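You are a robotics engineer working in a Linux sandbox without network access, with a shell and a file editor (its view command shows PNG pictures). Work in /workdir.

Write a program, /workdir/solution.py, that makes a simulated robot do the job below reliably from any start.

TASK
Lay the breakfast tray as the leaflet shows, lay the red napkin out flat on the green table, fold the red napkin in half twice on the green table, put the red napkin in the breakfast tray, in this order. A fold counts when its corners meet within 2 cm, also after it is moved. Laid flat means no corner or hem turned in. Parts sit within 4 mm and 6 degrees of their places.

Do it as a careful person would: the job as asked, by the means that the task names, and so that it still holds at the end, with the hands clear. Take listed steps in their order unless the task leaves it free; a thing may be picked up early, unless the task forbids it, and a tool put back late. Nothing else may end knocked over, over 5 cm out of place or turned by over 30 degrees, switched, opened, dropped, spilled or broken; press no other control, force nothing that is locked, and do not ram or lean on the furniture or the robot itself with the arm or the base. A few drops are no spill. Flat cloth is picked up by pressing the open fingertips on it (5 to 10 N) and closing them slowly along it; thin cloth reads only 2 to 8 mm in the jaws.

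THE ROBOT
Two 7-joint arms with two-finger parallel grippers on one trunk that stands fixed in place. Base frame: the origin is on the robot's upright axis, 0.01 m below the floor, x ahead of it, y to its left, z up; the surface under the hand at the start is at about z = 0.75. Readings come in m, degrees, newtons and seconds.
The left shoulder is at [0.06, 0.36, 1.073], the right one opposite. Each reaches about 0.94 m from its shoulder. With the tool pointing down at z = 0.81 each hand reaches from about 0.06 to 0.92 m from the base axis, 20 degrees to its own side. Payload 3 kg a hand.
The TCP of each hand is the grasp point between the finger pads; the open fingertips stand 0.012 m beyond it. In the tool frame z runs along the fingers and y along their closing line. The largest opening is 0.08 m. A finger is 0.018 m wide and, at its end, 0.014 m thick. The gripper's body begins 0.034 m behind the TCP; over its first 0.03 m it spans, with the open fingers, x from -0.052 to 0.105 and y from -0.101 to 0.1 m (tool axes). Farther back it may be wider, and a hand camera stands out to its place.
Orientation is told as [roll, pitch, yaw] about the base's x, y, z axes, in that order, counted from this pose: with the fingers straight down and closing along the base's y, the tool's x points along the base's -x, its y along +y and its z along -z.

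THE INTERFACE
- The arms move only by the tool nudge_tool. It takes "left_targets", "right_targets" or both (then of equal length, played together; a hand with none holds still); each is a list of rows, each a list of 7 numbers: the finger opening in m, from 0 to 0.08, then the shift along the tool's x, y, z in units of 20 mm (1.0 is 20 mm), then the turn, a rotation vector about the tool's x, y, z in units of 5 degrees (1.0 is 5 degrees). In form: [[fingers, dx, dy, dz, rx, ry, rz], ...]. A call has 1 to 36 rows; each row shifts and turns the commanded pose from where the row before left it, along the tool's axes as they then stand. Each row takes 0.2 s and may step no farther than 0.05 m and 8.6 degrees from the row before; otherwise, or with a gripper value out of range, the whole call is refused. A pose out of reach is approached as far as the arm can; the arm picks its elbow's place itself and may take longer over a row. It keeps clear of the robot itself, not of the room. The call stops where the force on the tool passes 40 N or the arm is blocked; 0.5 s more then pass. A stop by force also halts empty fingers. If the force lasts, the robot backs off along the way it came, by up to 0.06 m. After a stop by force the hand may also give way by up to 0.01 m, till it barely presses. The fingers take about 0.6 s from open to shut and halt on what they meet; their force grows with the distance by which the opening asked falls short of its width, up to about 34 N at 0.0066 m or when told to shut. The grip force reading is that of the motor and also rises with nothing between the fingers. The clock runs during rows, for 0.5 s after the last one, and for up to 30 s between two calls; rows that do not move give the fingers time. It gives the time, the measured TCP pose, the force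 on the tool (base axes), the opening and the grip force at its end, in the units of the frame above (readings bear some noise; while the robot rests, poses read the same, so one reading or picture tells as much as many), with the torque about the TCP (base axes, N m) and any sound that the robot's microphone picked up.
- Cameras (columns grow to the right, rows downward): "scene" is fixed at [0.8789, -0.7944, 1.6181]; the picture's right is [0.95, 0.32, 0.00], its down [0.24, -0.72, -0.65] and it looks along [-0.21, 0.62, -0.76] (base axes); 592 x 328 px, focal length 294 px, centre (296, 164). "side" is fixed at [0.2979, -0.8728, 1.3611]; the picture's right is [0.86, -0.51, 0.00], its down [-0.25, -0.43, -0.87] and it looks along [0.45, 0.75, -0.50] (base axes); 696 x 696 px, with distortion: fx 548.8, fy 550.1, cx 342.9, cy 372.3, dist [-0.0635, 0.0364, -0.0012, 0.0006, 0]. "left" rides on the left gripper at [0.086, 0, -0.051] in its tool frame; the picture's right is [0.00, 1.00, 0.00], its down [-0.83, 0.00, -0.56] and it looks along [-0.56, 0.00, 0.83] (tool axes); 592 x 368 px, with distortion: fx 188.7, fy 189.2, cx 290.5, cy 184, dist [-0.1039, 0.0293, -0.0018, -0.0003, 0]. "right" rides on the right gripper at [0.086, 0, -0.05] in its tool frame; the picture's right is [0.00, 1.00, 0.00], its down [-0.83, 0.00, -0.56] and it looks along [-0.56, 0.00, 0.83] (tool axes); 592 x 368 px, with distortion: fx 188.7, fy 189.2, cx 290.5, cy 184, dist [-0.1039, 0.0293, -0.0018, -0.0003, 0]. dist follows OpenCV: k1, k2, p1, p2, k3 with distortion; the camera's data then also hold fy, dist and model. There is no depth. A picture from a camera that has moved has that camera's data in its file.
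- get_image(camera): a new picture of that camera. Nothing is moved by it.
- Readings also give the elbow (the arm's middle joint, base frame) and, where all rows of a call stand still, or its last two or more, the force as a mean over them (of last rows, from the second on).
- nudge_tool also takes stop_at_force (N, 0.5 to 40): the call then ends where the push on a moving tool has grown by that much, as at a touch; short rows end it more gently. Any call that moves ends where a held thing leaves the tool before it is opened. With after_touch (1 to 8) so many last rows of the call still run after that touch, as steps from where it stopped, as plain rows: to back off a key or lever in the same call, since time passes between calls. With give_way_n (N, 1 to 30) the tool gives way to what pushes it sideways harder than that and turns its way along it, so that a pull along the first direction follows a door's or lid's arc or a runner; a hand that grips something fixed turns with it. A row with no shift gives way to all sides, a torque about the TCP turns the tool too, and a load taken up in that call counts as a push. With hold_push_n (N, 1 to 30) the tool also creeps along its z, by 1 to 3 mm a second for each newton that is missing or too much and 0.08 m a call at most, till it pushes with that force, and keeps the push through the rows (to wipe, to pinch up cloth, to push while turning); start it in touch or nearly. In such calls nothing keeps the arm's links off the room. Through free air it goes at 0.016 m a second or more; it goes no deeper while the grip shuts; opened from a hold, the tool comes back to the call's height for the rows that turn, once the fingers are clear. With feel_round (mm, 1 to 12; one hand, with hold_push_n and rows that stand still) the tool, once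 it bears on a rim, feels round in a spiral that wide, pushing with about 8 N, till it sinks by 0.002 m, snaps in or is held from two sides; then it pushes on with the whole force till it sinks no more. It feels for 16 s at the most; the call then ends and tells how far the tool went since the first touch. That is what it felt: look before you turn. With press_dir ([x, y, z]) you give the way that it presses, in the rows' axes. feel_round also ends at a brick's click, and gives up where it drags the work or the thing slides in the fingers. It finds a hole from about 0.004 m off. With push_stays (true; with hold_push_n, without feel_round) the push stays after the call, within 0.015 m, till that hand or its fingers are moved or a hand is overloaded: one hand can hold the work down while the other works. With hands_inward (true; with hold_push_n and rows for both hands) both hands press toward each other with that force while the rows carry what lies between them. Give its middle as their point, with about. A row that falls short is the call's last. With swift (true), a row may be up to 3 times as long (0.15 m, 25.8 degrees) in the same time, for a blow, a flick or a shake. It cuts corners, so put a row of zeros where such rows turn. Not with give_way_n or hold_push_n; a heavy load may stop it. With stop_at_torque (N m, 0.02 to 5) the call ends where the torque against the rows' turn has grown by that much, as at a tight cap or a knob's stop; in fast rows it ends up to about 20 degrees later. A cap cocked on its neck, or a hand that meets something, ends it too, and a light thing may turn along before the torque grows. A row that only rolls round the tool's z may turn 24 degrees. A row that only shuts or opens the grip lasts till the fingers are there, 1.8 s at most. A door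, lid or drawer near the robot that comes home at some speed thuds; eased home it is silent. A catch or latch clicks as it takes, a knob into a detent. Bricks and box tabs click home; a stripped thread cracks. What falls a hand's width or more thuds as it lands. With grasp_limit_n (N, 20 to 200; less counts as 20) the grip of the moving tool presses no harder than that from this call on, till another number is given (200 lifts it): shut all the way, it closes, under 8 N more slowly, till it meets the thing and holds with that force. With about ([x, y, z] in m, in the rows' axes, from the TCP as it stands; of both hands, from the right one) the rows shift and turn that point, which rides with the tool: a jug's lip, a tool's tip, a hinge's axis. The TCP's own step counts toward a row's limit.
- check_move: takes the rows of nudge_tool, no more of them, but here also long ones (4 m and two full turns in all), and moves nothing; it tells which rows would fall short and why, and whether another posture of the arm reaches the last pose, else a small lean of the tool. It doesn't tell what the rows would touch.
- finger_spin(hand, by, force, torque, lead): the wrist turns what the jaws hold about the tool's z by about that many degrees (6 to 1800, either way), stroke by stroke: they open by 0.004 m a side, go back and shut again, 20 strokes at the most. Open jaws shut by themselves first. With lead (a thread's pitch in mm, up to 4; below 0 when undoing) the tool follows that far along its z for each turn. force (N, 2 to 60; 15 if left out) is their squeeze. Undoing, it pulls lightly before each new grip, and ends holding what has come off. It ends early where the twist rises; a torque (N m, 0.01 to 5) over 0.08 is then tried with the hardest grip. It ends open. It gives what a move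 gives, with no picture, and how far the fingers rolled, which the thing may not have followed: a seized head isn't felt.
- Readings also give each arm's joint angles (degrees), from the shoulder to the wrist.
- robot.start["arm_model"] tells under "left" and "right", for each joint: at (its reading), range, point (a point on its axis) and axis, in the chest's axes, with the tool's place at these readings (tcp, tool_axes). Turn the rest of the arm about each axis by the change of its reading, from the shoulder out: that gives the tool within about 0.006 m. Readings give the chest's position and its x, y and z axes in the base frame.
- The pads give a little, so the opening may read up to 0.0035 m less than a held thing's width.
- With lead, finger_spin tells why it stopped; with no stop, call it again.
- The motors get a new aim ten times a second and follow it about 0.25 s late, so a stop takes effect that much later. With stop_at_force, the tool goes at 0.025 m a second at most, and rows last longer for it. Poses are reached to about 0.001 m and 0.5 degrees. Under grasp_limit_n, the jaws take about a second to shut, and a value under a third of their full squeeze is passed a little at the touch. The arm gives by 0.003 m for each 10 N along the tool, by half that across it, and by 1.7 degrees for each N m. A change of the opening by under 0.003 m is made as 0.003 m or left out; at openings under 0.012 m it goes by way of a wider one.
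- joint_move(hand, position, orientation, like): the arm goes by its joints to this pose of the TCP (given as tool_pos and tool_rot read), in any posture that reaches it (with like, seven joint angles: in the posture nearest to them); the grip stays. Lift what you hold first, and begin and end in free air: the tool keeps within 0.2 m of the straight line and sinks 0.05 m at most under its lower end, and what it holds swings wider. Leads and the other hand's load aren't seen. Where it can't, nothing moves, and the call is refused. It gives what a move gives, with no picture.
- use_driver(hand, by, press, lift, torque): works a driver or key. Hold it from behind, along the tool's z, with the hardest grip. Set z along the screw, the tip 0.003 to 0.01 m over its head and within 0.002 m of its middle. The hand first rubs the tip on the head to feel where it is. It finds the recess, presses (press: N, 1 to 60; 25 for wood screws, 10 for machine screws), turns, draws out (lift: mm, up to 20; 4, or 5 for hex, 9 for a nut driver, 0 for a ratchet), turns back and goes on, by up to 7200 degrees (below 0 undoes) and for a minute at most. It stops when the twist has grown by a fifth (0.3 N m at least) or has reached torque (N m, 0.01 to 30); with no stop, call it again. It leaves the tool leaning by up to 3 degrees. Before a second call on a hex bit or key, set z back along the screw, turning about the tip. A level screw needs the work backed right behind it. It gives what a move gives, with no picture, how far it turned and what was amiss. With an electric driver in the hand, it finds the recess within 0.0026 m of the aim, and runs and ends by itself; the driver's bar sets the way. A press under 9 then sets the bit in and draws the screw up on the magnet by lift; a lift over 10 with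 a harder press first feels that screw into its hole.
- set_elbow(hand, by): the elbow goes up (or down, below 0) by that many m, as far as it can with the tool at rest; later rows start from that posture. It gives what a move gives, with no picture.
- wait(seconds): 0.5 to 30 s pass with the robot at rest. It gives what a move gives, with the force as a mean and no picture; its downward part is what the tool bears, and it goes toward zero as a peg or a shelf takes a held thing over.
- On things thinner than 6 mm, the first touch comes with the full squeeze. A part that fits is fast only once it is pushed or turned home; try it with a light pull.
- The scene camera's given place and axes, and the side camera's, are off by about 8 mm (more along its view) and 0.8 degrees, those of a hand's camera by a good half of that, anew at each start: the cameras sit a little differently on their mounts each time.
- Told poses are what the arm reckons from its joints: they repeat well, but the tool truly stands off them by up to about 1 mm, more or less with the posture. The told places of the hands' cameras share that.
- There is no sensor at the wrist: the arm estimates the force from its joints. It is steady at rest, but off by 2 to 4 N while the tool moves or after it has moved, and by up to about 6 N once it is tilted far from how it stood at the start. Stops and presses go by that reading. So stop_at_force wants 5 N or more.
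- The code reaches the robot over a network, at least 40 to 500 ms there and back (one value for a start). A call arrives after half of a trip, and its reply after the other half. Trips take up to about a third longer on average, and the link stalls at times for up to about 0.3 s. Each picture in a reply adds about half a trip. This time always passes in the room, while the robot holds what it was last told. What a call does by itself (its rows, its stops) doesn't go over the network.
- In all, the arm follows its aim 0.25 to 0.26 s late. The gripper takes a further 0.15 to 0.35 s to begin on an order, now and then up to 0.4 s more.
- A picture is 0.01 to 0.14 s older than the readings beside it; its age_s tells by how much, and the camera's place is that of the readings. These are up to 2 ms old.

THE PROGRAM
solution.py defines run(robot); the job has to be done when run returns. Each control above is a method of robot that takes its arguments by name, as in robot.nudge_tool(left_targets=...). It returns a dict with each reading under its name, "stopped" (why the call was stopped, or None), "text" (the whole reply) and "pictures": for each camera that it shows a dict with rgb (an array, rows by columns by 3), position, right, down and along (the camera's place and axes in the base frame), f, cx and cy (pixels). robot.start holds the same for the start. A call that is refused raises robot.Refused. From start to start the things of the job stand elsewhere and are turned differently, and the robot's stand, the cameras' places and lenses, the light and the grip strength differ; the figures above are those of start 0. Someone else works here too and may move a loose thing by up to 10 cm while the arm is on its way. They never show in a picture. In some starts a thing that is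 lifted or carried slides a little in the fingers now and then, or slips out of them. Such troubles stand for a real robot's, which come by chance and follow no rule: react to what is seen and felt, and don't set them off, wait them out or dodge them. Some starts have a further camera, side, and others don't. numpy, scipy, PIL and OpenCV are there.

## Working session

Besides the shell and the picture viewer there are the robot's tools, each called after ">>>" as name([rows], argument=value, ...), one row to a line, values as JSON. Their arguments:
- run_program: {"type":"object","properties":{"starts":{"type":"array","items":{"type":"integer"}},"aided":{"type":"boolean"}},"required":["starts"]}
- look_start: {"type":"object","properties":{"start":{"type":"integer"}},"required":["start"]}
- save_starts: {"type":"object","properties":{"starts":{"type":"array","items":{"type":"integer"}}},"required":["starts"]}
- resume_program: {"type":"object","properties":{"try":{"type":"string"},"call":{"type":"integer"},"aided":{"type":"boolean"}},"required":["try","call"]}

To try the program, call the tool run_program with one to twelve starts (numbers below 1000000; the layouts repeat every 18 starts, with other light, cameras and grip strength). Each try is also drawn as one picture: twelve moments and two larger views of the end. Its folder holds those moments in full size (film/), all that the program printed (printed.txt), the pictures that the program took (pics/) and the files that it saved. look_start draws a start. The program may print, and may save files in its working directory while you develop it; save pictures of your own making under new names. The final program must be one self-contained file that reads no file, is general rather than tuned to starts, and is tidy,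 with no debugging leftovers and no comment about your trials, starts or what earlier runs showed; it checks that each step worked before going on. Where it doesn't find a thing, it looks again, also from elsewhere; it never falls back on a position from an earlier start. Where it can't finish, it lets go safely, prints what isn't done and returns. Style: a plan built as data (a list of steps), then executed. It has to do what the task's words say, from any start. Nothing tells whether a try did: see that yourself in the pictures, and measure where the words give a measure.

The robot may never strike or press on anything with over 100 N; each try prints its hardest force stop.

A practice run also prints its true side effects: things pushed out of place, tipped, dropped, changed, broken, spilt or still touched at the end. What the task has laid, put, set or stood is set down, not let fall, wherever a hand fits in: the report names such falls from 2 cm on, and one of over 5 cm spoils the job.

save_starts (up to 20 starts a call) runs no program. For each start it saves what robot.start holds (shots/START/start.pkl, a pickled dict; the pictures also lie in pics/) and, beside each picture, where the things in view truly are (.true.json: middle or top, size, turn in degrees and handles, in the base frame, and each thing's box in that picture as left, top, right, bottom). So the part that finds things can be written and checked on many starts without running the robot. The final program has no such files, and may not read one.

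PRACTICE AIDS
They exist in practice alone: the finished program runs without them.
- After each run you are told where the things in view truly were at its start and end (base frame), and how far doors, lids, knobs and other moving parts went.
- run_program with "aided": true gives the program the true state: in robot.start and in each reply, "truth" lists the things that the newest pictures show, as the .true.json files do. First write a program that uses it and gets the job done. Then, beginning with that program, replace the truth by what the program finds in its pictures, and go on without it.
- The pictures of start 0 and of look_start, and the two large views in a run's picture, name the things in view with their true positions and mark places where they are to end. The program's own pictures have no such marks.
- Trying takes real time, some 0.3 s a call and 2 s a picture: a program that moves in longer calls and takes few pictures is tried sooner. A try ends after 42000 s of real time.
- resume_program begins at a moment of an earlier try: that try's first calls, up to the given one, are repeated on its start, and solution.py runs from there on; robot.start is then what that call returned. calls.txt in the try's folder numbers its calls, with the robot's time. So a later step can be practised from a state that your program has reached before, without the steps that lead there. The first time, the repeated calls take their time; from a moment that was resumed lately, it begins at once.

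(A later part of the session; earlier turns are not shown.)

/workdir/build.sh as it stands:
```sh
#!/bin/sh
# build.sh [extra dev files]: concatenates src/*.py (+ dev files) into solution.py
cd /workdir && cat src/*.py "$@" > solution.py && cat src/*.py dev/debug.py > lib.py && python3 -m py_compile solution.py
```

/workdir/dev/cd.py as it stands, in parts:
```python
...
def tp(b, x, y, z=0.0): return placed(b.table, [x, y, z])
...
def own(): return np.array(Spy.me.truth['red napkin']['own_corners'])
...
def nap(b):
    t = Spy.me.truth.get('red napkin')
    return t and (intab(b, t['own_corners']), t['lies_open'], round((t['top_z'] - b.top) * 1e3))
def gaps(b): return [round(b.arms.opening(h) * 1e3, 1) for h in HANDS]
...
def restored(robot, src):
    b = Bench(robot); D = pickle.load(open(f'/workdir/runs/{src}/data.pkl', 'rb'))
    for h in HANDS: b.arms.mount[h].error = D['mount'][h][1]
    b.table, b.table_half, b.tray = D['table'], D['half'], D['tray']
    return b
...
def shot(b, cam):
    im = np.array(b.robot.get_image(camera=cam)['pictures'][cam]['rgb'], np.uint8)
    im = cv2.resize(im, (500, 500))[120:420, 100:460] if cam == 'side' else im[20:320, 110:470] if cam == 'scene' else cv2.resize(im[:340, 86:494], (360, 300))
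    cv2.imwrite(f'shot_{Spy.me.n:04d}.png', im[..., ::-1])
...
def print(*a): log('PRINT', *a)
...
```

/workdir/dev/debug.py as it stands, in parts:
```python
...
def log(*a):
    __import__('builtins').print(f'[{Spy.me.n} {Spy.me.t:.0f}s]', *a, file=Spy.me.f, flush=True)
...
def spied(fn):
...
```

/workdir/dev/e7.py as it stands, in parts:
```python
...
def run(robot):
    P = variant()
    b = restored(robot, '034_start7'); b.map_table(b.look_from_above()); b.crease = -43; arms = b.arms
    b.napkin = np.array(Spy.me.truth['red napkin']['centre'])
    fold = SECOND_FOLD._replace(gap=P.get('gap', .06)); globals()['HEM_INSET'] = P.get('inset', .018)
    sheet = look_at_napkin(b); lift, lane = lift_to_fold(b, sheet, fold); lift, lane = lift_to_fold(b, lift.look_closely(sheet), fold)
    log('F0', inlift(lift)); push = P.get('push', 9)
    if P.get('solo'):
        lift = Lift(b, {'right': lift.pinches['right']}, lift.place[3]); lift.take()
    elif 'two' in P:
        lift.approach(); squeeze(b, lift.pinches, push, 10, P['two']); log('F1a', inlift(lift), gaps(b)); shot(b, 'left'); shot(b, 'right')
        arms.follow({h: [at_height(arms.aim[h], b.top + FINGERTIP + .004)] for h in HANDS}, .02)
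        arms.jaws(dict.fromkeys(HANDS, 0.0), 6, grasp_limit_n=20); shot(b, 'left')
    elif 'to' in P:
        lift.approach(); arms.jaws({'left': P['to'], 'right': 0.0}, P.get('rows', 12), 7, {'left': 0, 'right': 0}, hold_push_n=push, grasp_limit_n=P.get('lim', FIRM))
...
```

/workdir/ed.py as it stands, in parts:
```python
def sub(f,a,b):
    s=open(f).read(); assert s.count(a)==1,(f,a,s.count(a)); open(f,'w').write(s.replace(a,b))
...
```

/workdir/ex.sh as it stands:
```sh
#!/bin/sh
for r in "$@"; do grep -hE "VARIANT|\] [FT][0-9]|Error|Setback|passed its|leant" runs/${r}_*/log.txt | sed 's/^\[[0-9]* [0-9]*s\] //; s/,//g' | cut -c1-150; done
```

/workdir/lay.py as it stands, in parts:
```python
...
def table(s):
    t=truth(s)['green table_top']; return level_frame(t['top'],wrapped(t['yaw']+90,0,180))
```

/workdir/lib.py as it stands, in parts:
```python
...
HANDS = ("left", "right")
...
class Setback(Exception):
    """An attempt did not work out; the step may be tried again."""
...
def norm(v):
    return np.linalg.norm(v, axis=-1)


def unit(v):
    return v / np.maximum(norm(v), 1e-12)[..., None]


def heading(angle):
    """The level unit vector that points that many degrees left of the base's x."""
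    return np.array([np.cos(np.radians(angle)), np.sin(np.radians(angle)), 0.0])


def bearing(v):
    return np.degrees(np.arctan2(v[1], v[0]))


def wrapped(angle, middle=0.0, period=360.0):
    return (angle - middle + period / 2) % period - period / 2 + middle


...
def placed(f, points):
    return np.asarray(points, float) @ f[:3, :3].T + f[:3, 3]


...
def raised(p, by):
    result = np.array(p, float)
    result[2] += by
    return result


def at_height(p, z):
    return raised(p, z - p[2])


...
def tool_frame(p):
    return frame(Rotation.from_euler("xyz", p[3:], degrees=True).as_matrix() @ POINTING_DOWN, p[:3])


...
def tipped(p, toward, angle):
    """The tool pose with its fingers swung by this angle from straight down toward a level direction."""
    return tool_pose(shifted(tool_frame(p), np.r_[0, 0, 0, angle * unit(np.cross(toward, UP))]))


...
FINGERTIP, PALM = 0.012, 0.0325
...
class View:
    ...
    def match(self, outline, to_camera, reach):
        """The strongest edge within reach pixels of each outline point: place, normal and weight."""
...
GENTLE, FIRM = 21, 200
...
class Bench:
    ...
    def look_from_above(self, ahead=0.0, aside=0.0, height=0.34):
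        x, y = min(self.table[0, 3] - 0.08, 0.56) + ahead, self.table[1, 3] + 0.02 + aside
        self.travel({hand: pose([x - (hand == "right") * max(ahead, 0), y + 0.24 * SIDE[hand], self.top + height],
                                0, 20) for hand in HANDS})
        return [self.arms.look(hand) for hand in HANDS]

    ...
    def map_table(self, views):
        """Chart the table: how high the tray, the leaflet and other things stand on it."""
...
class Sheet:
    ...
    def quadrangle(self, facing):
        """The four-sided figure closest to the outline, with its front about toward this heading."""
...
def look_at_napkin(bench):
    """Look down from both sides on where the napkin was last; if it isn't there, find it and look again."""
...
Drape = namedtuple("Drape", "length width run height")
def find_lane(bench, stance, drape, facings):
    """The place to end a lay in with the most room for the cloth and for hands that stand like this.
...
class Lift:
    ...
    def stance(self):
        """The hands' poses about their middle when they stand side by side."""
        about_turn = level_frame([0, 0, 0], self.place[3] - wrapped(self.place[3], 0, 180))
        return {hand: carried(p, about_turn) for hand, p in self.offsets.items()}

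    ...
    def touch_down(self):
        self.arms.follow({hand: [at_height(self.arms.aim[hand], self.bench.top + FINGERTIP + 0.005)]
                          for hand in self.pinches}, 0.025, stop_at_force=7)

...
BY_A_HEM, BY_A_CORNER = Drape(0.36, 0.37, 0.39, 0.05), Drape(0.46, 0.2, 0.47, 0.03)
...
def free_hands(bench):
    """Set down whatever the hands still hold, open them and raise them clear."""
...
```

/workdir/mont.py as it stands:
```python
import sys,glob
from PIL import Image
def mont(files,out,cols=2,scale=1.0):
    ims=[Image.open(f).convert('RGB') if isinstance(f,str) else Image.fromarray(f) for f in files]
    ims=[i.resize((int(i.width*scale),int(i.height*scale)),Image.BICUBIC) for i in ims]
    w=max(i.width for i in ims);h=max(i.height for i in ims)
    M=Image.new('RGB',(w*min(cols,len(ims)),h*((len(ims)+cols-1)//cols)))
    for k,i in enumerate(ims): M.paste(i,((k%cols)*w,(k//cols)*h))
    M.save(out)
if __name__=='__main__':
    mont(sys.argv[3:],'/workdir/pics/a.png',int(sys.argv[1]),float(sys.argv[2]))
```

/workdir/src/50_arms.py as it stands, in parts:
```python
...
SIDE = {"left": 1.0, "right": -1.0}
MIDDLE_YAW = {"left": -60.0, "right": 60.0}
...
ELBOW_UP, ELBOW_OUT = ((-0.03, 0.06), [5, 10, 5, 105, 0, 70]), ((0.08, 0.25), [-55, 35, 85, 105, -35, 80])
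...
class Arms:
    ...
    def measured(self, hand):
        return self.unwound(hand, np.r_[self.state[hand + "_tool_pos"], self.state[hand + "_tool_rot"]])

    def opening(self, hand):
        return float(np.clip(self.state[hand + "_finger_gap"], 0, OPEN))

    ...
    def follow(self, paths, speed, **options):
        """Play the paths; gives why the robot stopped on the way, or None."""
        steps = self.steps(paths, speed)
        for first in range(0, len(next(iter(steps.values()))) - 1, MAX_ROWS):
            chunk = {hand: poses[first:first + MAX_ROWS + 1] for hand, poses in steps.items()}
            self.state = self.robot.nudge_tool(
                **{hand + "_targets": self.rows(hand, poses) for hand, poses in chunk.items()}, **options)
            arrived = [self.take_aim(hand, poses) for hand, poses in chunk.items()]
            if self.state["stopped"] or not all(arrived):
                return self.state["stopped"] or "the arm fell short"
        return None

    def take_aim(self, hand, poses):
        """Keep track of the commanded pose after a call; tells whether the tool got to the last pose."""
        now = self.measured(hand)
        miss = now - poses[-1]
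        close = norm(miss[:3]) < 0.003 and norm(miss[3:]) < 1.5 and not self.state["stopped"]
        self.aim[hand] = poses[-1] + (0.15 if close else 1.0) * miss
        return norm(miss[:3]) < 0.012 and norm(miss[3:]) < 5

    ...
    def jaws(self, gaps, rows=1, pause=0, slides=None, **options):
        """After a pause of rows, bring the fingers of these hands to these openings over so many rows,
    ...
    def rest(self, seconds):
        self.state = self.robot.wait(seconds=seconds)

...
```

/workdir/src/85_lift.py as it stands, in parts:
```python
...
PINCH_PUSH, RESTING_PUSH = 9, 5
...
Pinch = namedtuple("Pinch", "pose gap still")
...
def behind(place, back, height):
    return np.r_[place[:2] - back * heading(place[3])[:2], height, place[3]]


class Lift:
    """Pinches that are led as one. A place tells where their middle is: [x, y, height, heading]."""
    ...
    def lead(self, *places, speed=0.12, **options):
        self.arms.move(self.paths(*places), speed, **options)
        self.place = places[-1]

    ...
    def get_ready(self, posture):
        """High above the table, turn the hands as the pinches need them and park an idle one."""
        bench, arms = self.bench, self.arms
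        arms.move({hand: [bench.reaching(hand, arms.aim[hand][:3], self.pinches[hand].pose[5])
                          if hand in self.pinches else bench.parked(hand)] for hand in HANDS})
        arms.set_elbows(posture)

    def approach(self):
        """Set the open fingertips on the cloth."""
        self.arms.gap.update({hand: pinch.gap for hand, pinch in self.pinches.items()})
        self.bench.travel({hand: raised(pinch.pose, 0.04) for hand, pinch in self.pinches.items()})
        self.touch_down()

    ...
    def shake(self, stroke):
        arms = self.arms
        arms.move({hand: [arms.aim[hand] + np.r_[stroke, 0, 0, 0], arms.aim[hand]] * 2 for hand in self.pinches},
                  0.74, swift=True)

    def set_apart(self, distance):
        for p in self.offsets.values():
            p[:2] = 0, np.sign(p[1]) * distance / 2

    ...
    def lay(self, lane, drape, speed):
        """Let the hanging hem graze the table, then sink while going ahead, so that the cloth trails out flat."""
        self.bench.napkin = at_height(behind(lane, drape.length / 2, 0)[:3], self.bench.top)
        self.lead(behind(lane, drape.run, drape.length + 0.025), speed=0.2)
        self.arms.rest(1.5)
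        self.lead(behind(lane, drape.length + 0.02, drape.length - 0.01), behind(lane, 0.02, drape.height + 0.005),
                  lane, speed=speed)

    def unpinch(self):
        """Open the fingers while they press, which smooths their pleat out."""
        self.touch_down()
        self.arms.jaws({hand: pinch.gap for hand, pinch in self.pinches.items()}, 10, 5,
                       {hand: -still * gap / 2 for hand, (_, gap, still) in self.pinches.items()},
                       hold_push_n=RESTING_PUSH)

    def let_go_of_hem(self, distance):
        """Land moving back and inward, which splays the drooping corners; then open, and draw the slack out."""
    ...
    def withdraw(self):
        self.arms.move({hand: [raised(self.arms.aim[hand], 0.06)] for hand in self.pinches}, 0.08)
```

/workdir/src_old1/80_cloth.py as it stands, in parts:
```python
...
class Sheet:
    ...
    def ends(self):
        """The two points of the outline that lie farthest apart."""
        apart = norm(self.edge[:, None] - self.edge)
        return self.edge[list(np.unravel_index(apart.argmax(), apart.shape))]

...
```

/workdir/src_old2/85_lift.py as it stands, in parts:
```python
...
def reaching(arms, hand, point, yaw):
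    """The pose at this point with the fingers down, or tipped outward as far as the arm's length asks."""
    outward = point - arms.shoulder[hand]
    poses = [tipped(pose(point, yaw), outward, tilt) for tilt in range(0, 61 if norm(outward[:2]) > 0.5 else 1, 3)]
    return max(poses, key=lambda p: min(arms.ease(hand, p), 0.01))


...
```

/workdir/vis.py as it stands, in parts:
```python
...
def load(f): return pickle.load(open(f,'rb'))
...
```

```bash
cd /workdir && cat ed.py | head -20 && python3 - <<'E'
from ed import *
sub('src/50_arms.py','''            arrived = [self.take_aim(hand, poses) for hand, poses in chunk.items()]
            if self.state["stopped"] or not all(arrived):''','''            arrived = [self.take_aim(hand, poses) for hand, poses in chunk.items()]
            if self.state["stopped"] or (not all(arrived) and "out of reach" in self.state["text"]):''')
sub('src/85_lift.py','''                  0.74, swift=True)
''','''                  0.74, swift=True)
        arms.rest(0.7)
        arms.aim.update({hand: arms.measured(hand) for hand in self.pinches})
''')
E
cat > dev/e8.py <<'E'
import json
def variant():
    q = json.load(open('/workdir/dev/queue.json')); json.dump(q[1:], open('/workdir/dev/queue.json', 'w')); log('VARIANT', q[0]); return q[0]
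def grips(b): return [(round(b.arms.opening(h) * 1e3, 1), b.arms.state[h + '_gripper_force']) for h in HANDS]
def verdict(b, s):
    q = s.quadrangle(0); d = cdist(q.corners[:, :2], own()[:, :2])
    return (q.sides * 1e3).round().astype(int).tolist(), round(q.stray * 1e3), (d.min(1) * 1e3).round().astype(int).tolist(), nap(b)[1:]
def trial(b, P, s, near):
    arms = b.arms; c = s.quadrangle(0).corners; ends = dict(left=(1, 2, 0), right=(2, 1, 3)) if near else dict(left=(0, 3, 1), right=(3, 0, 2))
    pinches = {}
    for h, (k, hem, side) in ends.items():
        u, v = unit(c[hem] - c[k]), unit(c[side] - c[k])
        if P['way'] == 'across': u, v = v, u
        yaw = wrapped(bearing(u) + 90, MIDDLE_YAW[h], 180)
        site = at_height(c[k] + u * (P['face'] + P['gap'] / 2) + v * P['inset'], b.top + FINGERTIP)
        pinches[h] = Pinch(b.reaching(h, site, yaw), P['gap'], P.get('still', 1) * np.sign(u @ heading(yaw + 90)))
    ahead = bearing(c[ends['left'][0]] - c[ends['right'][0]]) - 90
    l = Lift(b, pinches, ahead); lane = np.r_[tp(b, .09, .05)[:2], P.get('height', .05), bearing(b.table[:, 0])]
    l.get_ready(ELBOW_UP); l.approach()
    arms.jaws(dict.fromkeys(HANDS, P.get('to', 0.0)), 12, 7, {h: p.still * p.gap / 2 for h, p in pinches.items()}, hold_push_n=P.get('push', 7), grasp_limit_n=P.get('lim', 21))
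    arms.follow({h: [raised(arms.aim[h], 0.008)] for h in HANDS}, 0.02); g = grips(b)
    l.lead(behind(l.place, 0, 0.3), behind(lane, 0.25, 0.42), speed=0.2)
    d = norm(l.offsets['left'][:2] - l.offsets['right'][:2]) - .005; l.set_apart(d)
    log('T1', g, grips(b), round(own()[:, 2].max() - b.top, 2)); shot(b, 'side')
    back = P.get('back', 0); drape = BY_A_HEM._replace(height=lane[2])
    l.lay(lane, drape, 0.15); shot(b, 'side'); shot(b, 'right')
    if P['rel'] == 'hem': l.let_go_of_hem(d)
    if P['rel'] == 'back':
        l.set_apart(d - P.get('in', 0)); l.lead(behind(lane, back, FINGERTIP + 0.01), speed=0.06); shot(b, 'right'); l.unpinch()
        arms.follow({h: [arms.aim[h] + np.r_[(back + lane[2] - .02) * heading(lane[3]) + SIDE[h] * P.get('in', 0) / 2 * heading(lane[3] + 90), 0, 0, 0]] for h in HANDS}, 0.04, hold_push_n=RESTING_PUSH)
    if P['rel'] == 'wipe':
        arms.jaws(dict.fromkeys(HANDS, P.get('open', .03)), 3); shot(b, 'right'); l.lead(behind(lane, -0.02, P['low']), behind(lane, -0.08, P['low']), speed=0.06)
    l.withdraw(); shot(b, 'right')
def run(robot):
    P = variant(); b = restored(robot, '034_start7'); b.map_table(b.look_from_above()); b.napkin = tp(b, -.05, .1); s = look_at_napkin(b)
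    for k in range(P.get('n', 3)):
        try: trial(b, P, s, P.get('near', 0))
        except Setback as e: log('T9', e); free_hands(b)
        s = look_at_napkin(b); v = verdict(b, s); log('T2', v)
        if v[1] > 30 or min(v[0]) < 310: break
run = spied(run)
E
cat > dev/queue.json <<'E'
[{"way":"along","gap":0.042,"face":0.018,"inset":0.012,"to":0.002,"rel":"hem"},
{"way":"along","gap":0.056,"face":0.032,"inset":0.018,"rel":"back","back":0.025,"in":0.06,"height":0.06},
{"way":"across","gap":0.056,"face":0.032,"inset":0.018,"rel":"back","back":0.05,"height":0.075},
{"way":"across","gap":0.045,"face":0.015,"inset":0.018,"rel":"wipe","height":0.03,"low":0.018,"near":1}]
E
./build.sh dev/debug.py dev/cd.py dev/e8.py
```

```text
def sub(f,a,b):
    s=open(f).read(); assert s.count(a)==1,(f,a,s.count(a)); open(f,'w').write(s.replace(a,b))
def fn(f,name,new):
    """replace the def/class `name` (top-level, or method if name starts with '.') with new text"""
    import ast
    s=open(f).read(); L=s.split('\n'); t=ast.parse(s)
    nodes=[n for n in (ast.walk(t) if name[0]=='.' else t.body) if getattr(n,'name',None)==name.lstrip('.') and isinstance(n,(ast.FunctionDef,ast.ClassDef)) and (n.col_offset>0)==(name[0]=='.')]
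    assert len(nodes)==1,(name,len(nodes)); n=nodes[0]
    if new.strip(): L[n.lineno-1:n.end_lineno]=new.strip('\n').split('\n')
    else:
        e=n.end_lineno
        while e<len(L) and not L[e].strip(): e+=1
        L[n.lineno-1:e]=[]
    open(f,'w').write('\n'.join(L))
```

>>> resume_program(try="034_start7", call=305, aided=true)

```text
start 7: the program ran to its end; ended at 720 s after 58 calls; force stops 2, the hardest at 51 N; side effects: none; picture: runs/043_start7/film.png
truly, at the start (base frame, m): blue juice glass middle [0.682, 0.247, 0.79], turned -34.0 degrees; white egg cup middle [0.599, 0.129, 0.775], turned 44.0 degrees; small honey jar middle [0.743, 0.006, 0.772], turned -94.0 degrees; salt shaker middle [0.455, 0.145, 0.781], turned -88.0 degrees; white egg middle [0.517, 0.248, 0.768], turned 46.0 degrees; red napkin middle [0.606, -0.141, 0.769], its own corners [[0.62, -0.041, 0.756], [0.515, -0.115, 0.753], [0.532, -0.257, 0.749], [0.705, -0.144, 0.749]], 31% lying open; green table top [0.658, -0.129, 0.749], turned -88.0 degrees; breakfast tray top [0.488, -0.461, 0.755], turned -88.0 degrees; egg rest middle [0.391, 0.27, 0.756], turned -88.0 degrees; breakfast tray middle [0.522, -0.46, 0.758], turned -88.0 degrees
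truly, at the end (base frame, m): blue juice glass middle [0.638, -0.375, 0.796], turned -35.0 degrees; white egg cup middle [0.641, -0.434, 0.781], turned -61.0 degrees; small honey jar middle [0.644, -0.491, 0.778], turned -49.0 degrees; salt shaker middle [0.646, -0.544, 0.787], turned -43.0 degrees; white egg middle [0.641, -0.434, 0.819], turned -148.0 degrees; red napkin middle [0.682, 0.036, 0.757], its own corners [[0.512, -0.154, 0.75], [0.649, 0.184, 0.749], [0.838, 0.153, 0.751], [0.788, -0.04, 0.752]], 46% lying open; green table top [0.658, -0.129, 0.749], turned -88.0 degrees; breakfast tray top [0.488, -0.462, 0.755], turned -88.0 degrees; breakfast tray leaflet middle [0.867, -0.226, 0.881], turned -90.0 degrees; egg rest middle [0.391, 0.27, 0.756], turned -88.0 degrees
```

```bash
cd /workdir; ./ex.sh 043; grep -A8 Traceback runs/043*/log.txt | tail -5
```

```text
VARIANT {'way': 'along' 'gap': 0.042 'face': 0.018 'inset': 0.012 'to': 0.002 'rel': 'hem'}
T1 [(2.1 17.6) (2.4 1.2)] [(2.1 18.2) (2.4 1.0)] 0.39
T2 ([369 364 365 367] 7 [3 4 7 5] (0.98 10))
T1 [(2.4 1.8) (2.4 0.6)] [(2.1 0.0) (2.1 0.1)] 0.01
  ! nudge_tool ['stopped in row 3 (right hand): the force on the tool passed its limit at 51 N (the readings are from after the stop); the commanded p
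T2 ([199 357 186 344] 32 [23 32 25 145] (0.46 46))
```

>>> resume_program(try="034_start7", call=305, aided=true)

```text
start 7: the program ran to its end; ended at 675 s after 28 calls; force stops 1, the hardest at 43 N; side effects: none; picture: runs/044_start7/film.png
truly, at the start (base frame, m): blue juice glass middle [0.682, 0.247, 0.79], turned -34.0 degrees; white egg cup middle [0.599, 0.129, 0.775], turned 44.0 degrees; small honey jar middle [0.743, 0.006, 0.772], turned -94.0 degrees; salt shaker middle [0.455, 0.145, 0.781], turned -88.0 degrees; white egg middle [0.517, 0.248, 0.768], turned 46.0 degrees; red napkin middle [0.606, -0.141, 0.769], its own corners [[0.62, -0.041, 0.756], [0.515, -0.115, 0.753], [0.532, -0.257, 0.749], [0.705, -0.144, 0.749]], 31% lying open; green table top [0.658, -0.129, 0.749], turned -88.0 degrees; breakfast tray top [0.488, -0.461, 0.755], turned -88.0 degrees; egg rest middle [0.391, 0.27, 0.756], turned -88.0 degrees; breakfast tray middle [0.522, -0.46, 0.758], turned -88.0 degrees
truly, at the end (base frame, m): blue juice glass middle [0.638, -0.375, 0.796], turned -35.0 degrees; white egg cup middle [0.641, -0.434, 0.781], turned -61.0 degrees; small honey jar middle [0.644, -0.491, 0.778], turned -49.0 degrees; salt shaker middle [0.646, -0.544, 0.787], turned -43.0 degrees; white egg middle [0.641, -0.434, 0.819], turned -148.0 degrees; red napkin middle [0.576, 0.092, 0.765], its own corners [[0.587, -0.043, 0.749], [0.606, 0.226, 0.768], [0.637, 0.203, 0.749], [0.609, -0.001, 0.755]], 21% lying open; green table top [0.658, -0.129, 0.749], turned -88.0 degrees; breakfast tray top [0.488, -0.462, 0.755], turned -88.0 degrees; egg rest middle [0.391, 0.27, 0.756], turned -88.0 degrees; breakfast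 tray leaflet middle [0.874, -0.341, 0.881], turned -84.0 degrees
```

>>> resume_program(try="034_start7", call=305, aided=true)

```text
start 7: the program ran to its end; ended at 674 s after 34 calls; force stops 1, the hardest at 40 N; side effects: none; picture: runs/045_start7/film.png
truly, at the start (base frame, m): blue juice glass middle [0.682, 0.247, 0.79], turned -34.0 degrees; white egg cup middle [0.599, 0.129, 0.775], turned 44.0 degrees; small honey jar middle [0.743, 0.006, 0.772], turned -94.0 degrees; salt shaker middle [0.455, 0.145, 0.781], turned -88.0 degrees; white egg middle [0.517, 0.248, 0.768], turned 46.0 degrees; red napkin middle [0.606, -0.141, 0.769], its own corners [[0.62, -0.041, 0.756], [0.515, -0.115, 0.753], [0.532, -0.257, 0.749], [0.705, -0.144, 0.749]], 31% lying open; green table top [0.658, -0.129, 0.749], turned -88.0 degrees; breakfast tray top [0.488, -0.461, 0.755], turned -88.0 degrees; egg rest middle [0.391, 0.27, 0.756], turned -88.0 degrees; breakfast tray middle [0.522, -0.46, 0.758], turned -88.0 degrees
truly, at the end (base frame, m): blue juice glass middle [0.638, -0.375, 0.796], turned -35.0 degrees; white egg cup middle [0.641, -0.434, 0.781], turned -61.0 degrees; small honey jar middle [0.644, -0.491, 0.778], turned -49.0 degrees; salt shaker middle [0.646, -0.544, 0.787], turned -43.0 degrees; white egg middle [0.641, -0.434, 0.819], turned -148.0 degrees; red napkin middle [0.579, -0.215, 0.759], its own corners [[0.468, -0.263, 0.755], [0.568, -0.204, 0.749], [0.468, -0.195, 0.749], [0.722, -0.255, 0.751]], 32% lying open; green table top [0.658, -0.129, 0.749], turned -88.0 degrees; breakfast tray top [0.488, -0.462, 0.755], turned -88.0 degrees; breakfast tray middle [0.522, -0.46, 0.758], turned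 -88.0 degrees; breakfast tray leaflet middle [0.882, -0.34, 0.881], turned -85.0 degrees; egg rest middle [0.391, 0.27, 0.756], turned -88.0 degrees
```

>>> resume_program(try="034_start7", call=305, aided=true)

```text
start 7: the program ran to its end; ended at 670 s after 34 calls; force stops 1, the hardest at 64 N; side effects: none; picture: runs/046_start7/film.png
truly, at the start (base frame, m): blue juice glass middle [0.682, 0.247, 0.79], turned -34.0 degrees; white egg cup middle [0.599, 0.129, 0.775], turned 44.0 degrees; small honey jar middle [0.743, 0.006, 0.772], turned -94.0 degrees; salt shaker middle [0.455, 0.145, 0.781], turned -88.0 degrees; white egg middle [0.517, 0.248, 0.768], turned 46.0 degrees; red napkin middle [0.606, -0.141, 0.769], its own corners [[0.62, -0.041, 0.756], [0.515, -0.115, 0.753], [0.532, -0.257, 0.749], [0.705, -0.144, 0.749]], 31% lying open; green table top [0.658, -0.129, 0.749], turned -88.0 degrees; breakfast tray top [0.488, -0.461, 0.755], turned -88.0 degrees; egg rest middle [0.391, 0.27, 0.756], turned -88.0 degrees; breakfast tray middle [0.522, -0.46, 0.758], turned -88.0 degrees
truly, at the end (base frame, m): blue juice glass middle [0.638, -0.375, 0.796], turned -35.0 degrees; white egg cup middle [0.641, -0.434, 0.781], turned -61.0 degrees; small honey jar middle [0.644, -0.491, 0.778], turned -49.0 degrees; salt shaker middle [0.646, -0.544, 0.787], turned -43.0 degrees; white egg middle [0.641, -0.434, 0.819], turned -148.0 degrees; red napkin middle [0.627, -0.09, 0.751], its own corners [[0.707, -0.252, 0.754], [0.724, 0.108, 0.75], [0.434, 0.078, 0.749], [0.476, -0.289, 0.762]], 83% lying open; green table top [0.658, -0.129, 0.749], turned -88.0 degrees; breakfast tray top [0.488, -0.462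, 0.755], turned -88.0 degrees; breakfast tray middle [0.522, -0.46, 0.758], turned -88.0 degrees; egg rest middle [0.391, 0.27, 0.756], turned -88.0 degrees; breakfast tray leaflet middle [0.923, -0.341, 0.881], turned -88.0 degrees
```

```bash
cd /workdir; ./ex.sh 044 045 046; cat > sv.py <<'E'
import sys,glob,re,numpy as np
from PIL import Image
from mont import mont
# sv.py cols scale RUN... : shots and tops in order, a new row after each top
cols=int(sys.argv[1]); ims=[]
for r in sys.argv[3:]:
    fs=sorted(glob.glob(f'runs/{r}*/shot_*.png')+glob.glob(f'runs/{r}*/top_*.png'),key=lambda f:f[-8:])
    while fs and 'top_' in fs[0]: fs.pop(0)
    for f,g in zip(fs,fs[1:]+['']):
        if 'top_' in f and 'top_' in g: continue
        a=np.array(Image.open(f))
        ims.append(a[10:310,40:400] if 'top_' in f else a)
        if 'top_' in f: ims+=[np.zeros((300,360,3),np.uint8)]*(-len(ims)%cols)
mont(ims,'pics/a.png',cols,float(sys.argv[2]))
E
python3 sv.py 6 0.6 044 045 046
```

```text
VARIANT {'way': 'along' 'gap': 0.056 'face': 0.032 'inset': 0.018 'rel': 'back' 'back': 0.025 'in': 0.06 'height': 0.06}
  ! nudge_tool ['stopped in row 18 (right hand): the force on the tool passed its limit at 43 N (the readings are from after the stop) (hand on the ot
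T9 stopped in row 18 (right hand): the force on the tool passed its limit at 43 N (the readings are from after the stop) (hand on the other arm); the 
T2 ([150 236 59 316] 43 [46 106 42 20] (0.21 58))
VARIANT {'way': 'across' 'gap': 0.056 'face': 0.032 'inset': 0.018 'rel': 'back' 'back': 0.05 'height': 0.075}
T1 [(0.0 0.2) (2.1 24.0)] [(0.0 0.1) (2.1 23.9)] 0.37
  ! nudge_tool ['stopped in row 18 (right hand): the force on the tool passed its limit at 40 N (the readings are from after the stop); the commanded 
SETBACK in lay stopped in row 18 (right hand): the force on the tool passed its limit at 40 N (the readings are from after the stop); the commanded po
T9 stopped in row 18 (right hand): the force on the tool passed its limit at 40 N (the readings are from after the stop); the commanded pose is now th
T2 ([350 237 324 19] 20 [68 107 63 57] (0.32 33))
VARIANT {'way': 'across' 'gap': 0.045 'face': 0.015 'inset': 0.018 'rel': 'wipe' 'height': 0.03 'low': 0.018 'near': 1}
T1 [(2.1 24.0) (1.8 20.8)] [(2.1 23.7) (1.8 20.7)] 0.41
  ! nudge_tool ['stopped in row 3 (right hand): the force on the tool passed its limit at 64 N (the readings are from after the stop); the commanded p
T9 stopped in row 3 (right hand): the force on the tool passed its limit at 64 N (the readings are from after the stop); the commanded pose is now the
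T2 ([324 367 297 365] 6 [34 2 3 61] (0.83 22))
```

View /workdir/pics/a.png

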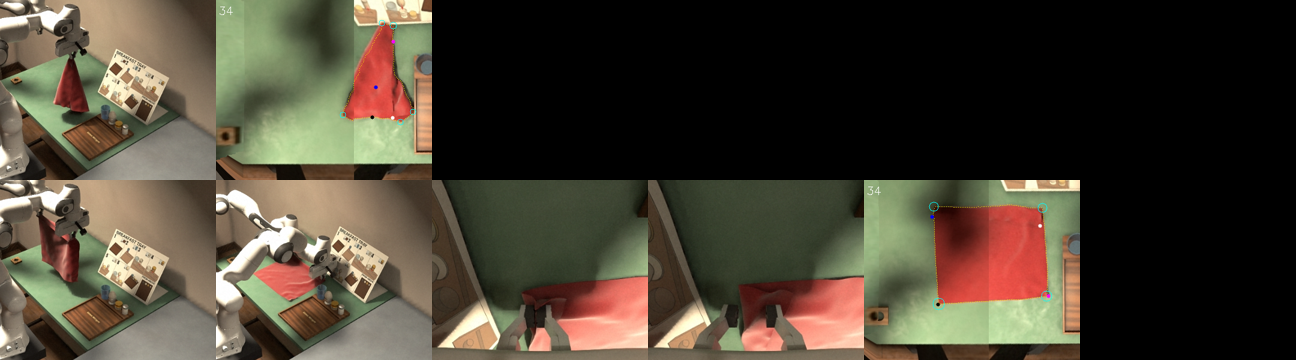

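```bash
cd /workdir
cat > t8.py <<'E'
import sys,glob,re,pickle,numpy as np
from lib import *
rows=[]
for run in sys.argv[1:]:
  for d in glob.glob(f'runs/{run}_*'):
    J=dict(pickle.load(open(d+'/data.pkl','rb'))['joints'])
    for l in open(d+'/log.txt'):
        m=re.match(r'\[(\d+) .*PINCH (\w) gap (\S+) (\S+) .* yaw (\S+) lean (\S+)',l)
        if not m: continue
        n,h,gap=int(m[1]),dict(l='left',r='right')[m[2]],float(m[3])
        ks=[k for k in range(n-6,n+1) if k in J and k-1 in J and J[k][h+'_finger_gap']<.02 and J[k-1][h+'_finger_gap']>.03]
        if not ks: continue
        k=ks[0]; T=[tool_frame(np.r_[J[i][h+'_tool_pos'],J[i][h+'_tool_rot']]) for i in (k-1,k)]
        sw=(T[1][:3,3]-T[0][:3,3])@T[0][:3,1]; sg=np.sign(sw) if abs(sw)>.008 else 0
        out=unit((T[0][:3,3]-[.06,.36*SIDE[h],0])*[1,1,0])
        rows.append((m[4]=='MISS',gap,sg,*[np.degrees(t[2,1])*(sg or 1) for t in T],(sg or 1)*T[0][:3,1]@out,norm((T[0][:3,3]-[.06,.36*SIDE[h],0])[:2]),J[k-1][h+'_force'][2],J[k][h+'_force'][2],(T[1][2,3]-T[0][2,3])*1e3,float(m[6])))
R=np.array(rows); print(len(R),R[:,0].mean()); np.set_printoptions(precision=2)
names='miss gap sweep slope0 slope1 radial r f0 f1 dz lean'.split()
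for j in range(1,11):
    o=np.argsort(R[:,j],kind='stable'); print(names[j],' '.join(f'{R[p,j].mean():.2f}:{R[p,0].sum():.0f}' for p in np.array_split(o,8)))
E
cp lib.py /tmp/lib_bak.py; python3 t8.py 042
```

```text
317 0.08201892744479496
gap 0.04:3 0.04:7 0.04:4 0.04:4 0.04:6 0.06:0 0.06:1 0.06:1
sweep -1.00:1 -1.00:4 -1.00:3 -0.90:3 0.47:5 1.00:4 1.00:3 1.00:3
slope0 -0.27:4 -0.14:2 -0.10:1 -0.00:3 0.00:6 0.08:4 0.14:2 0.25:4
slope1 -0.45:7 -0.25:5 -0.14:1 -0.05:4 0.01:2 0.10:3 0.18:2 0.32:2
radial -0.96:4 -0.64:5 -0.04:3 0.24:5 0.44:4 0.63:0 0.82:3 0.97:2
r 0.39:6 0.46:3 0.51:1 0.55:1 0.60:4 0.65:4 0.70:4 0.75:3
f0 -1.64:3 -0.67:3 -0.18:3 0.22:2 0.61:3 0.97:3 1.45:6 2.62:3
f1 5.12:4 7.93:6 8.50:3 8.88:4 9.20:3 9.63:2 10.04:2 11.45:2
dz -4.62:3 -3.51:4 -3.18:2 -2.88:1 -2.58:4 -2.26:5 -1.77:1 0.53:6
lean -2.77:4 0.00:0 0.00:7 0.00:3 0.00:2 0.00:3 0.00:3 2.23:4
```

```bash
cd /workdir && python3 - <<'E'
from ed import *
sub('dev/e8.py',"lane = np.r_[tp(b, .09, .05)[:2], P.get('height', .05), bearing(b.table[:, 0])]","lane = find_lane(b, l.stance(), BY_A_HEM, [bearing(b.table[:, 0])])[0]; lane = behind(lane, P.get('short', .03), P.get('height', .05))")
sub('dev/e8.py',"P.get('push', 7)","P.get('push', 9)")
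sub('dev/e8.py',"; g = grips(b)\n","; g = grips(b)\n    if min(gaps(b)) < 1: l.unpinch(); l.withdraw(); raise Setback('miss')\n")
sub('dev/e8.py',"drape = BY_A_HEM._replace(height=lane[2])","drape = Drape(.33, .37, .36, lane[2])")
sub('dev/e8.py',"round(own()[:, 2].max() - b.top, 2)); shot(b, 'side')","round(own()[:, 2].max() - b.top, 2))")
E
cat > dev/queue.json <<'E'
[{"way":"across","gap":0.056,"face":0.032,"inset":0.018,"rel":"back","back":0.05,"height":0.075,"still":0},
{"way":"across","gap":0.056,"face":0.012,"inset":0.018,"rel":"back","back":0.035,"height":0.06,"still":0}]
E
./build.sh dev/debug.py dev/cd.py dev/e8.py
```

```text
(no output)
```

>>> resume_program(try="034_start7", call=305, aided=true)

```text
start 7: the program ran to its end; ended at 683 s after 38 calls; force stops 0; side effects: none; picture: runs/047_start7/film.png
truly, at the start (base frame, m): blue juice glass middle [0.682, 0.247, 0.79], turned -34.0 degrees; white egg cup middle [0.599, 0.129, 0.775], turned 44.0 degrees; small honey jar middle [0.743, 0.006, 0.772], turned -94.0 degrees; salt shaker middle [0.455, 0.145, 0.781], turned -88.0 degrees; white egg middle [0.517, 0.248, 0.768], turned 46.0 degrees; red napkin middle [0.606, -0.141, 0.769], its own corners [[0.62, -0.041, 0.756], [0.515, -0.115, 0.753], [0.532, -0.257, 0.749], [0.705, -0.144, 0.749]], 31% lying open; green table top [0.658, -0.129, 0.749], turned -88.0 degrees; breakfast tray top [0.488, -0.461, 0.755], turned -88.0 degrees; egg rest middle [0.391, 0.27, 0.756], turned -88.0 degrees; breakfast tray middle [0.522, -0.46, 0.758], turned -88.0 degrees
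truly, at the end (base frame, m): blue juice glass middle [0.638, -0.375, 0.796], turned -35.0 degrees; white egg cup middle [0.641, -0.434, 0.781], turned -61.0 degrees; small honey jar middle [0.644, -0.491, 0.778], turned -49.0 degrees; salt shaker middle [0.646, -0.544, 0.787], turned -43.0 degrees; white egg middle [0.641, -0.434, 0.819], turned -148.0 degrees; red napkin middle [0.661, 0.017, 0.75], its own corners [[0.499, -0.161, 0.753], [0.503, 0.199, 0.749], [0.763, 0.204, 0.75], [0.761, -0.164, 0.749]], 70% lying open; green table top [0.658, -0.129, 0.749], turned -88.0 degrees; breakfast tray top [0.488, -0.462, 0.755], turned -88.0 degrees; breakfast tray leaflet middle [0.888, -0.342, 0.881], turned -88.0 degrees; egg rest middle [0.391, 0.27, 0.756], turned -88.0 degrees
```

>>> resume_program(try="034_start7", call=305, aided=true)

```text
start 7: the program ran to its end; ended at 684 s after 35 calls; force stops 0; side effects: none; picture: runs/048_start7/film.png
truly, at the start (base frame, m): blue juice glass middle [0.682, 0.247, 0.79], turned -34.0 degrees; white egg cup middle [0.599, 0.129, 0.775], turned 44.0 degrees; small honey jar middle [0.743, 0.006, 0.772], turned -94.0 degrees; salt shaker middle [0.455, 0.145, 0.781], turned -88.0 degrees; white egg middle [0.517, 0.248, 0.768], turned 46.0 degrees; red napkin middle [0.606, -0.141, 0.769], its own corners [[0.62, -0.041, 0.756], [0.515, -0.115, 0.753], [0.532, -0.257, 0.749], [0.705, -0.144, 0.749]], 31% lying open; green table top [0.658, -0.129, 0.749], turned -88.0 degrees; breakfast tray top [0.488, -0.461, 0.755], turned -88.0 degrees; egg rest middle [0.391, 0.27, 0.756], turned -88.0 degrees; breakfast tray middle [0.522, -0.46, 0.758], turned -88.0 degrees
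truly, at the end (base frame, m): blue juice glass middle [0.638, -0.375, 0.796], turned -35.0 degrees; white egg cup middle [0.641, -0.434, 0.781], turned -61.0 degrees; small honey jar middle [0.644, -0.491, 0.778], turned -49.0 degrees; salt shaker middle [0.646, -0.544, 0.787], turned -43.0 degrees; white egg middle [0.641, -0.434, 0.819], turned -148.0 degrees; red napkin middle [0.606, 0.005, 0.75], its own corners [[0.45, -0.19, 0.753], [0.416, 0.17, 0.749], [0.716, 0.2, 0.75], [0.734, -0.157, 0.749]], 79% lying open; green table top [0.658, -0.129, 0.749], turned -88.0 degrees; breakfast tray top [0.488, -0.462, 0.755], turned -88.0 degrees; egg rest middle [0.391, 0.27, 0.756], turned -88.0 degrees
```

```bash
cd /workdir; ./ex.sh 047 048; python3 sv.py 5 0.7 047 048
```

```text
VARIANT {'way': 'across' 'gap': 0.056 'face': 0.032 'inset': 0.018 'rel': 'back' 'back': 0.05 'height': 0.075 'still': 0}
T1 [(2.1 24.6) (2.1 22.8)] [(2.1 24.4) (2.1 22.8)] 0.37
T2 ([262 361 263 375] 8 [1 6 6 6] (0.7 19))
VARIANT {'way': 'across' 'gap': 0.056 'face': 0.012 'inset': 0.018 'rel': 'back' 'back': 0.035 'height': 0.06 'still': 0}
T1 [(2.1 20.3) (2.4 23.4)] [(2.1 19.9) (2.4 23.1)] 0.39
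T2 ([301 366 294 368] 16 [2 2 6 13] (0.79 25))
```

View /workdir/pics/a.png

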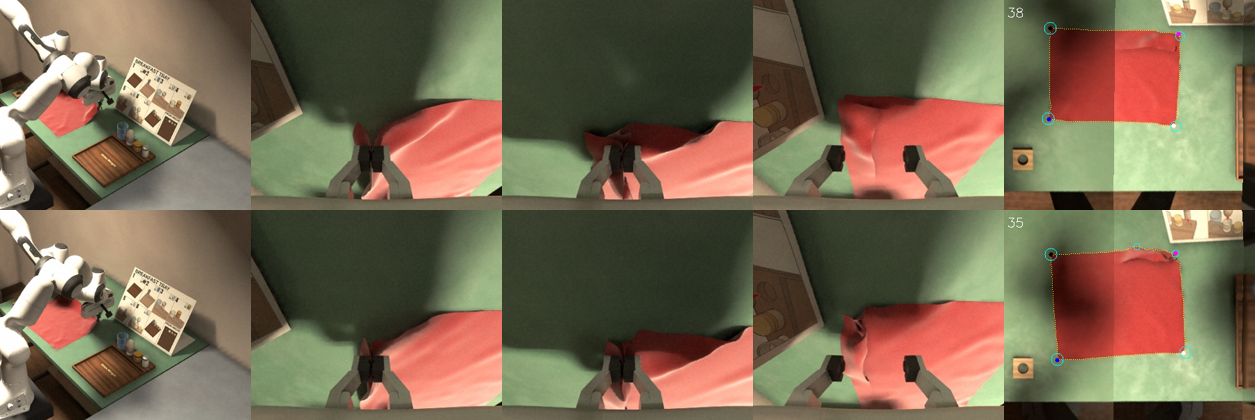

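```bash
cd /workdir && python3 - <<'E'
from ed import *
sub('dev/e8.py',"    if P['rel'] == 'wipe':","""    if P['rel'] == 'roll':
        l.lead(behind(lane, back, FINGERTIP + 0.01), speed=0.06); shot(b, 'right'); l.touch_down(); fw = heading(lane[3])
        arms.jaws(dict.fromkeys(HANDS, .05), 8, 4, {h: .025 * np.sign(fw @ heading(arms.aim[h][5] + 90)) for h in HANDS}, hold_push_n=4)
        def rolled(h, angle, ahead):
            p = arms.aim[h]; tip = [0, .034 * np.sign(fw @ heading(p[5] + 90)), FINGERTIP]; q = tipped(p, -fw, angle)
            q[:3] += placed(tool_frame(p), tip) - placed(tool_frame(q), tip) + ahead * fw; return q
        log('T3', arms.follow({h: [rolled(h, 7, .008), rolled(h, 14, .016), rolled(h, 14, P['pull'])] for h in HANDS}, 0.03, hold_push_n=4))
    if P['rel'] == 'wipe':""")
sub('dev/e8.py',"l.lay(lane, drape, 0.15); shot(b, 'side'); shot(b, 'right')","l.lay(lane, drape, 0.15); shot(b, 'right')")
sub('dev/e8.py',"l.withdraw(); shot(b, 'right')\n","l.withdraw(); shot(b, 'right'); shot(b, 'left')\n")
E
cat > dev/queue.json <<'E'
[{"way":"across","gap":0.056,"face":0.03,"inset":0.018,"rel":"roll","back":0.04,"height":0.065,"still":0,"pull":0.06,"short":0.06,"n":4},
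{"way":"along","gap":0.048,"face":0.016,"inset":0.014,"rel":"hem","n":6}]
E
./build.sh dev/debug.py dev/cd.py dev/e8.py
```

```text
(no output)
```

>>> resume_program(try="034_start7", call=305, aided=true)

```text
start 7: the program ran to its end; ended at 680 s after 36 calls; force stops 0; side effects: none; picture: runs/049_start7/film.png
truly, at the start (base frame, m): blue juice glass middle [0.682, 0.247, 0.79], turned -34.0 degrees; white egg cup middle [0.599, 0.129, 0.775], turned 44.0 degrees; small honey jar middle [0.743, 0.006, 0.772], turned -94.0 degrees; salt shaker middle [0.455, 0.145, 0.781], turned -88.0 degrees; white egg middle [0.517, 0.248, 0.768], turned 46.0 degrees; red napkin middle [0.606, -0.141, 0.769], its own corners [[0.62, -0.041, 0.756], [0.515, -0.115, 0.753], [0.532, -0.257, 0.749], [0.705, -0.144, 0.749]], 31% lying open; green table top [0.658, -0.129, 0.749], turned -88.0 degrees; breakfast tray top [0.488, -0.461, 0.755], turned -88.0 degrees; egg rest middle [0.391, 0.27, 0.756], turned -88.0 degrees; breakfast tray middle [0.522, -0.46, 0.758], turned -88.0 degrees
truly, at the end (base frame, m): blue juice glass middle [0.638, -0.375, 0.796], turned -35.0 degrees; white egg cup middle [0.641, -0.434, 0.781], turned -61.0 degrees; small honey jar middle [0.644, -0.491, 0.778], turned -49.0 degrees; salt shaker middle [0.646, -0.544, 0.787], turned -43.0 degrees; white egg middle [0.641, -0.434, 0.819], turned -148.0 degrees; red napkin middle [0.553, -0.007, 0.751], its own corners [[0.437, -0.227, 0.752], [0.337, 0.124, 0.749], [0.689, 0.204, 0.751], [0.718, -0.148, 0.749]], 86% lying open; green table top [0.658, -0.129, 0.749], turned -88.0 degrees; breakfast tray top [0.488, -0.462, 0.755], turned -88.0 degrees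; egg rest middle [0.391, 0.27, 0.756], turned -88.0 degrees
```

>>> resume_program(try="034_start7", call=305, aided=true)

```text
start 7: the program ran to its end; ended at 903 s after 139 calls; force stops 0; side effects: none; picture: runs/050_start7/film.png
truly, at the start (base frame, m): blue juice glass middle [0.682, 0.247, 0.79], turned -34.0 degrees; white egg cup middle [0.599, 0.129, 0.775], turned 44.0 degrees; small honey jar middle [0.743, 0.006, 0.772], turned -94.0 degrees; salt shaker middle [0.455, 0.145, 0.781], turned -88.0 degrees; white egg middle [0.517, 0.248, 0.768], turned 46.0 degrees; red napkin middle [0.606, -0.141, 0.769], its own corners [[0.62, -0.041, 0.756], [0.515, -0.115, 0.753], [0.532, -0.257, 0.749], [0.705, -0.144, 0.749]], 31% lying open; green table top [0.658, -0.129, 0.749], turned -88.0 degrees; breakfast tray top [0.488, -0.461, 0.755], turned -88.0 degrees; egg rest middle [0.391, 0.27, 0.756], turned -88.0 degrees; breakfast tray middle [0.522, -0.46, 0.758], turned -88.0 degrees
truly, at the end (base frame, m): blue juice glass middle [0.638, -0.375, 0.796], turned -35.0 degrees; white egg cup middle [0.641, -0.434, 0.781], turned -61.0 degrees; small honey jar middle [0.644, -0.491, 0.778], turned -49.0 degrees; salt shaker middle [0.646, -0.544, 0.787], turned -43.0 degrees; white egg middle [0.641, -0.434, 0.819], turned -148.0 degrees; red napkin middle [0.529, -0.057, 0.75], its own corners [[0.358, -0.251, 0.749], [0.337, 0.116, 0.749], [0.71, 0.133, 0.753], [0.701, -0.193, 0.749]], 95% lying open; green table top [0.658, -0.129, 0.749], turned -88.0 degrees; breakfast tray top [0.488, -0.462, 0.755], turned -88.0 degrees; egg rest middle [0.391, 0.27, 0.756], turned -88.0 degrees; breakfast tray middle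 [0.522, -0.46, 0.758], turned -88.0 degrees
```

```bash
cd /workdir; ./ex.sh 049 050 | grep -v T1; python3 sv.py 10 0.5 049 050
```

```text
VARIANT {'way': 'across' 'gap': 0.056 'face': 0.03 'inset': 0.018 'rel': 'roll' 'back': 0.04 'height': 0.065 'still': 0 'pull': 0.06 'short': 0.06 'n'
T3 None
T2 ([363 368 282 366] 12 [6 4 4 11] (0.86 26))
VARIANT {'way': 'along' 'gap': 0.048 'face': 0.016 'inset': 0.014 'rel': 'hem' 'n': 6}
T2 ([375 364 369 373] 5 [1 4 6 1] (0.99 6))
T2 ([375 367 369 371] 8 [5 5 6 3] (1.0 6))
T2 ([370 365 369 365] 7 [4 4 5 5] (0.98 7))
T2 ([365 368 368 363] 6 [1 3 6 2] (0.97 13))
T2 ([367 368 374 356] 9 [5 4 7 13] (0.98 14))
T2 ([371 373 368 320] 16 [4 3 8 17] (0.95 26))
```

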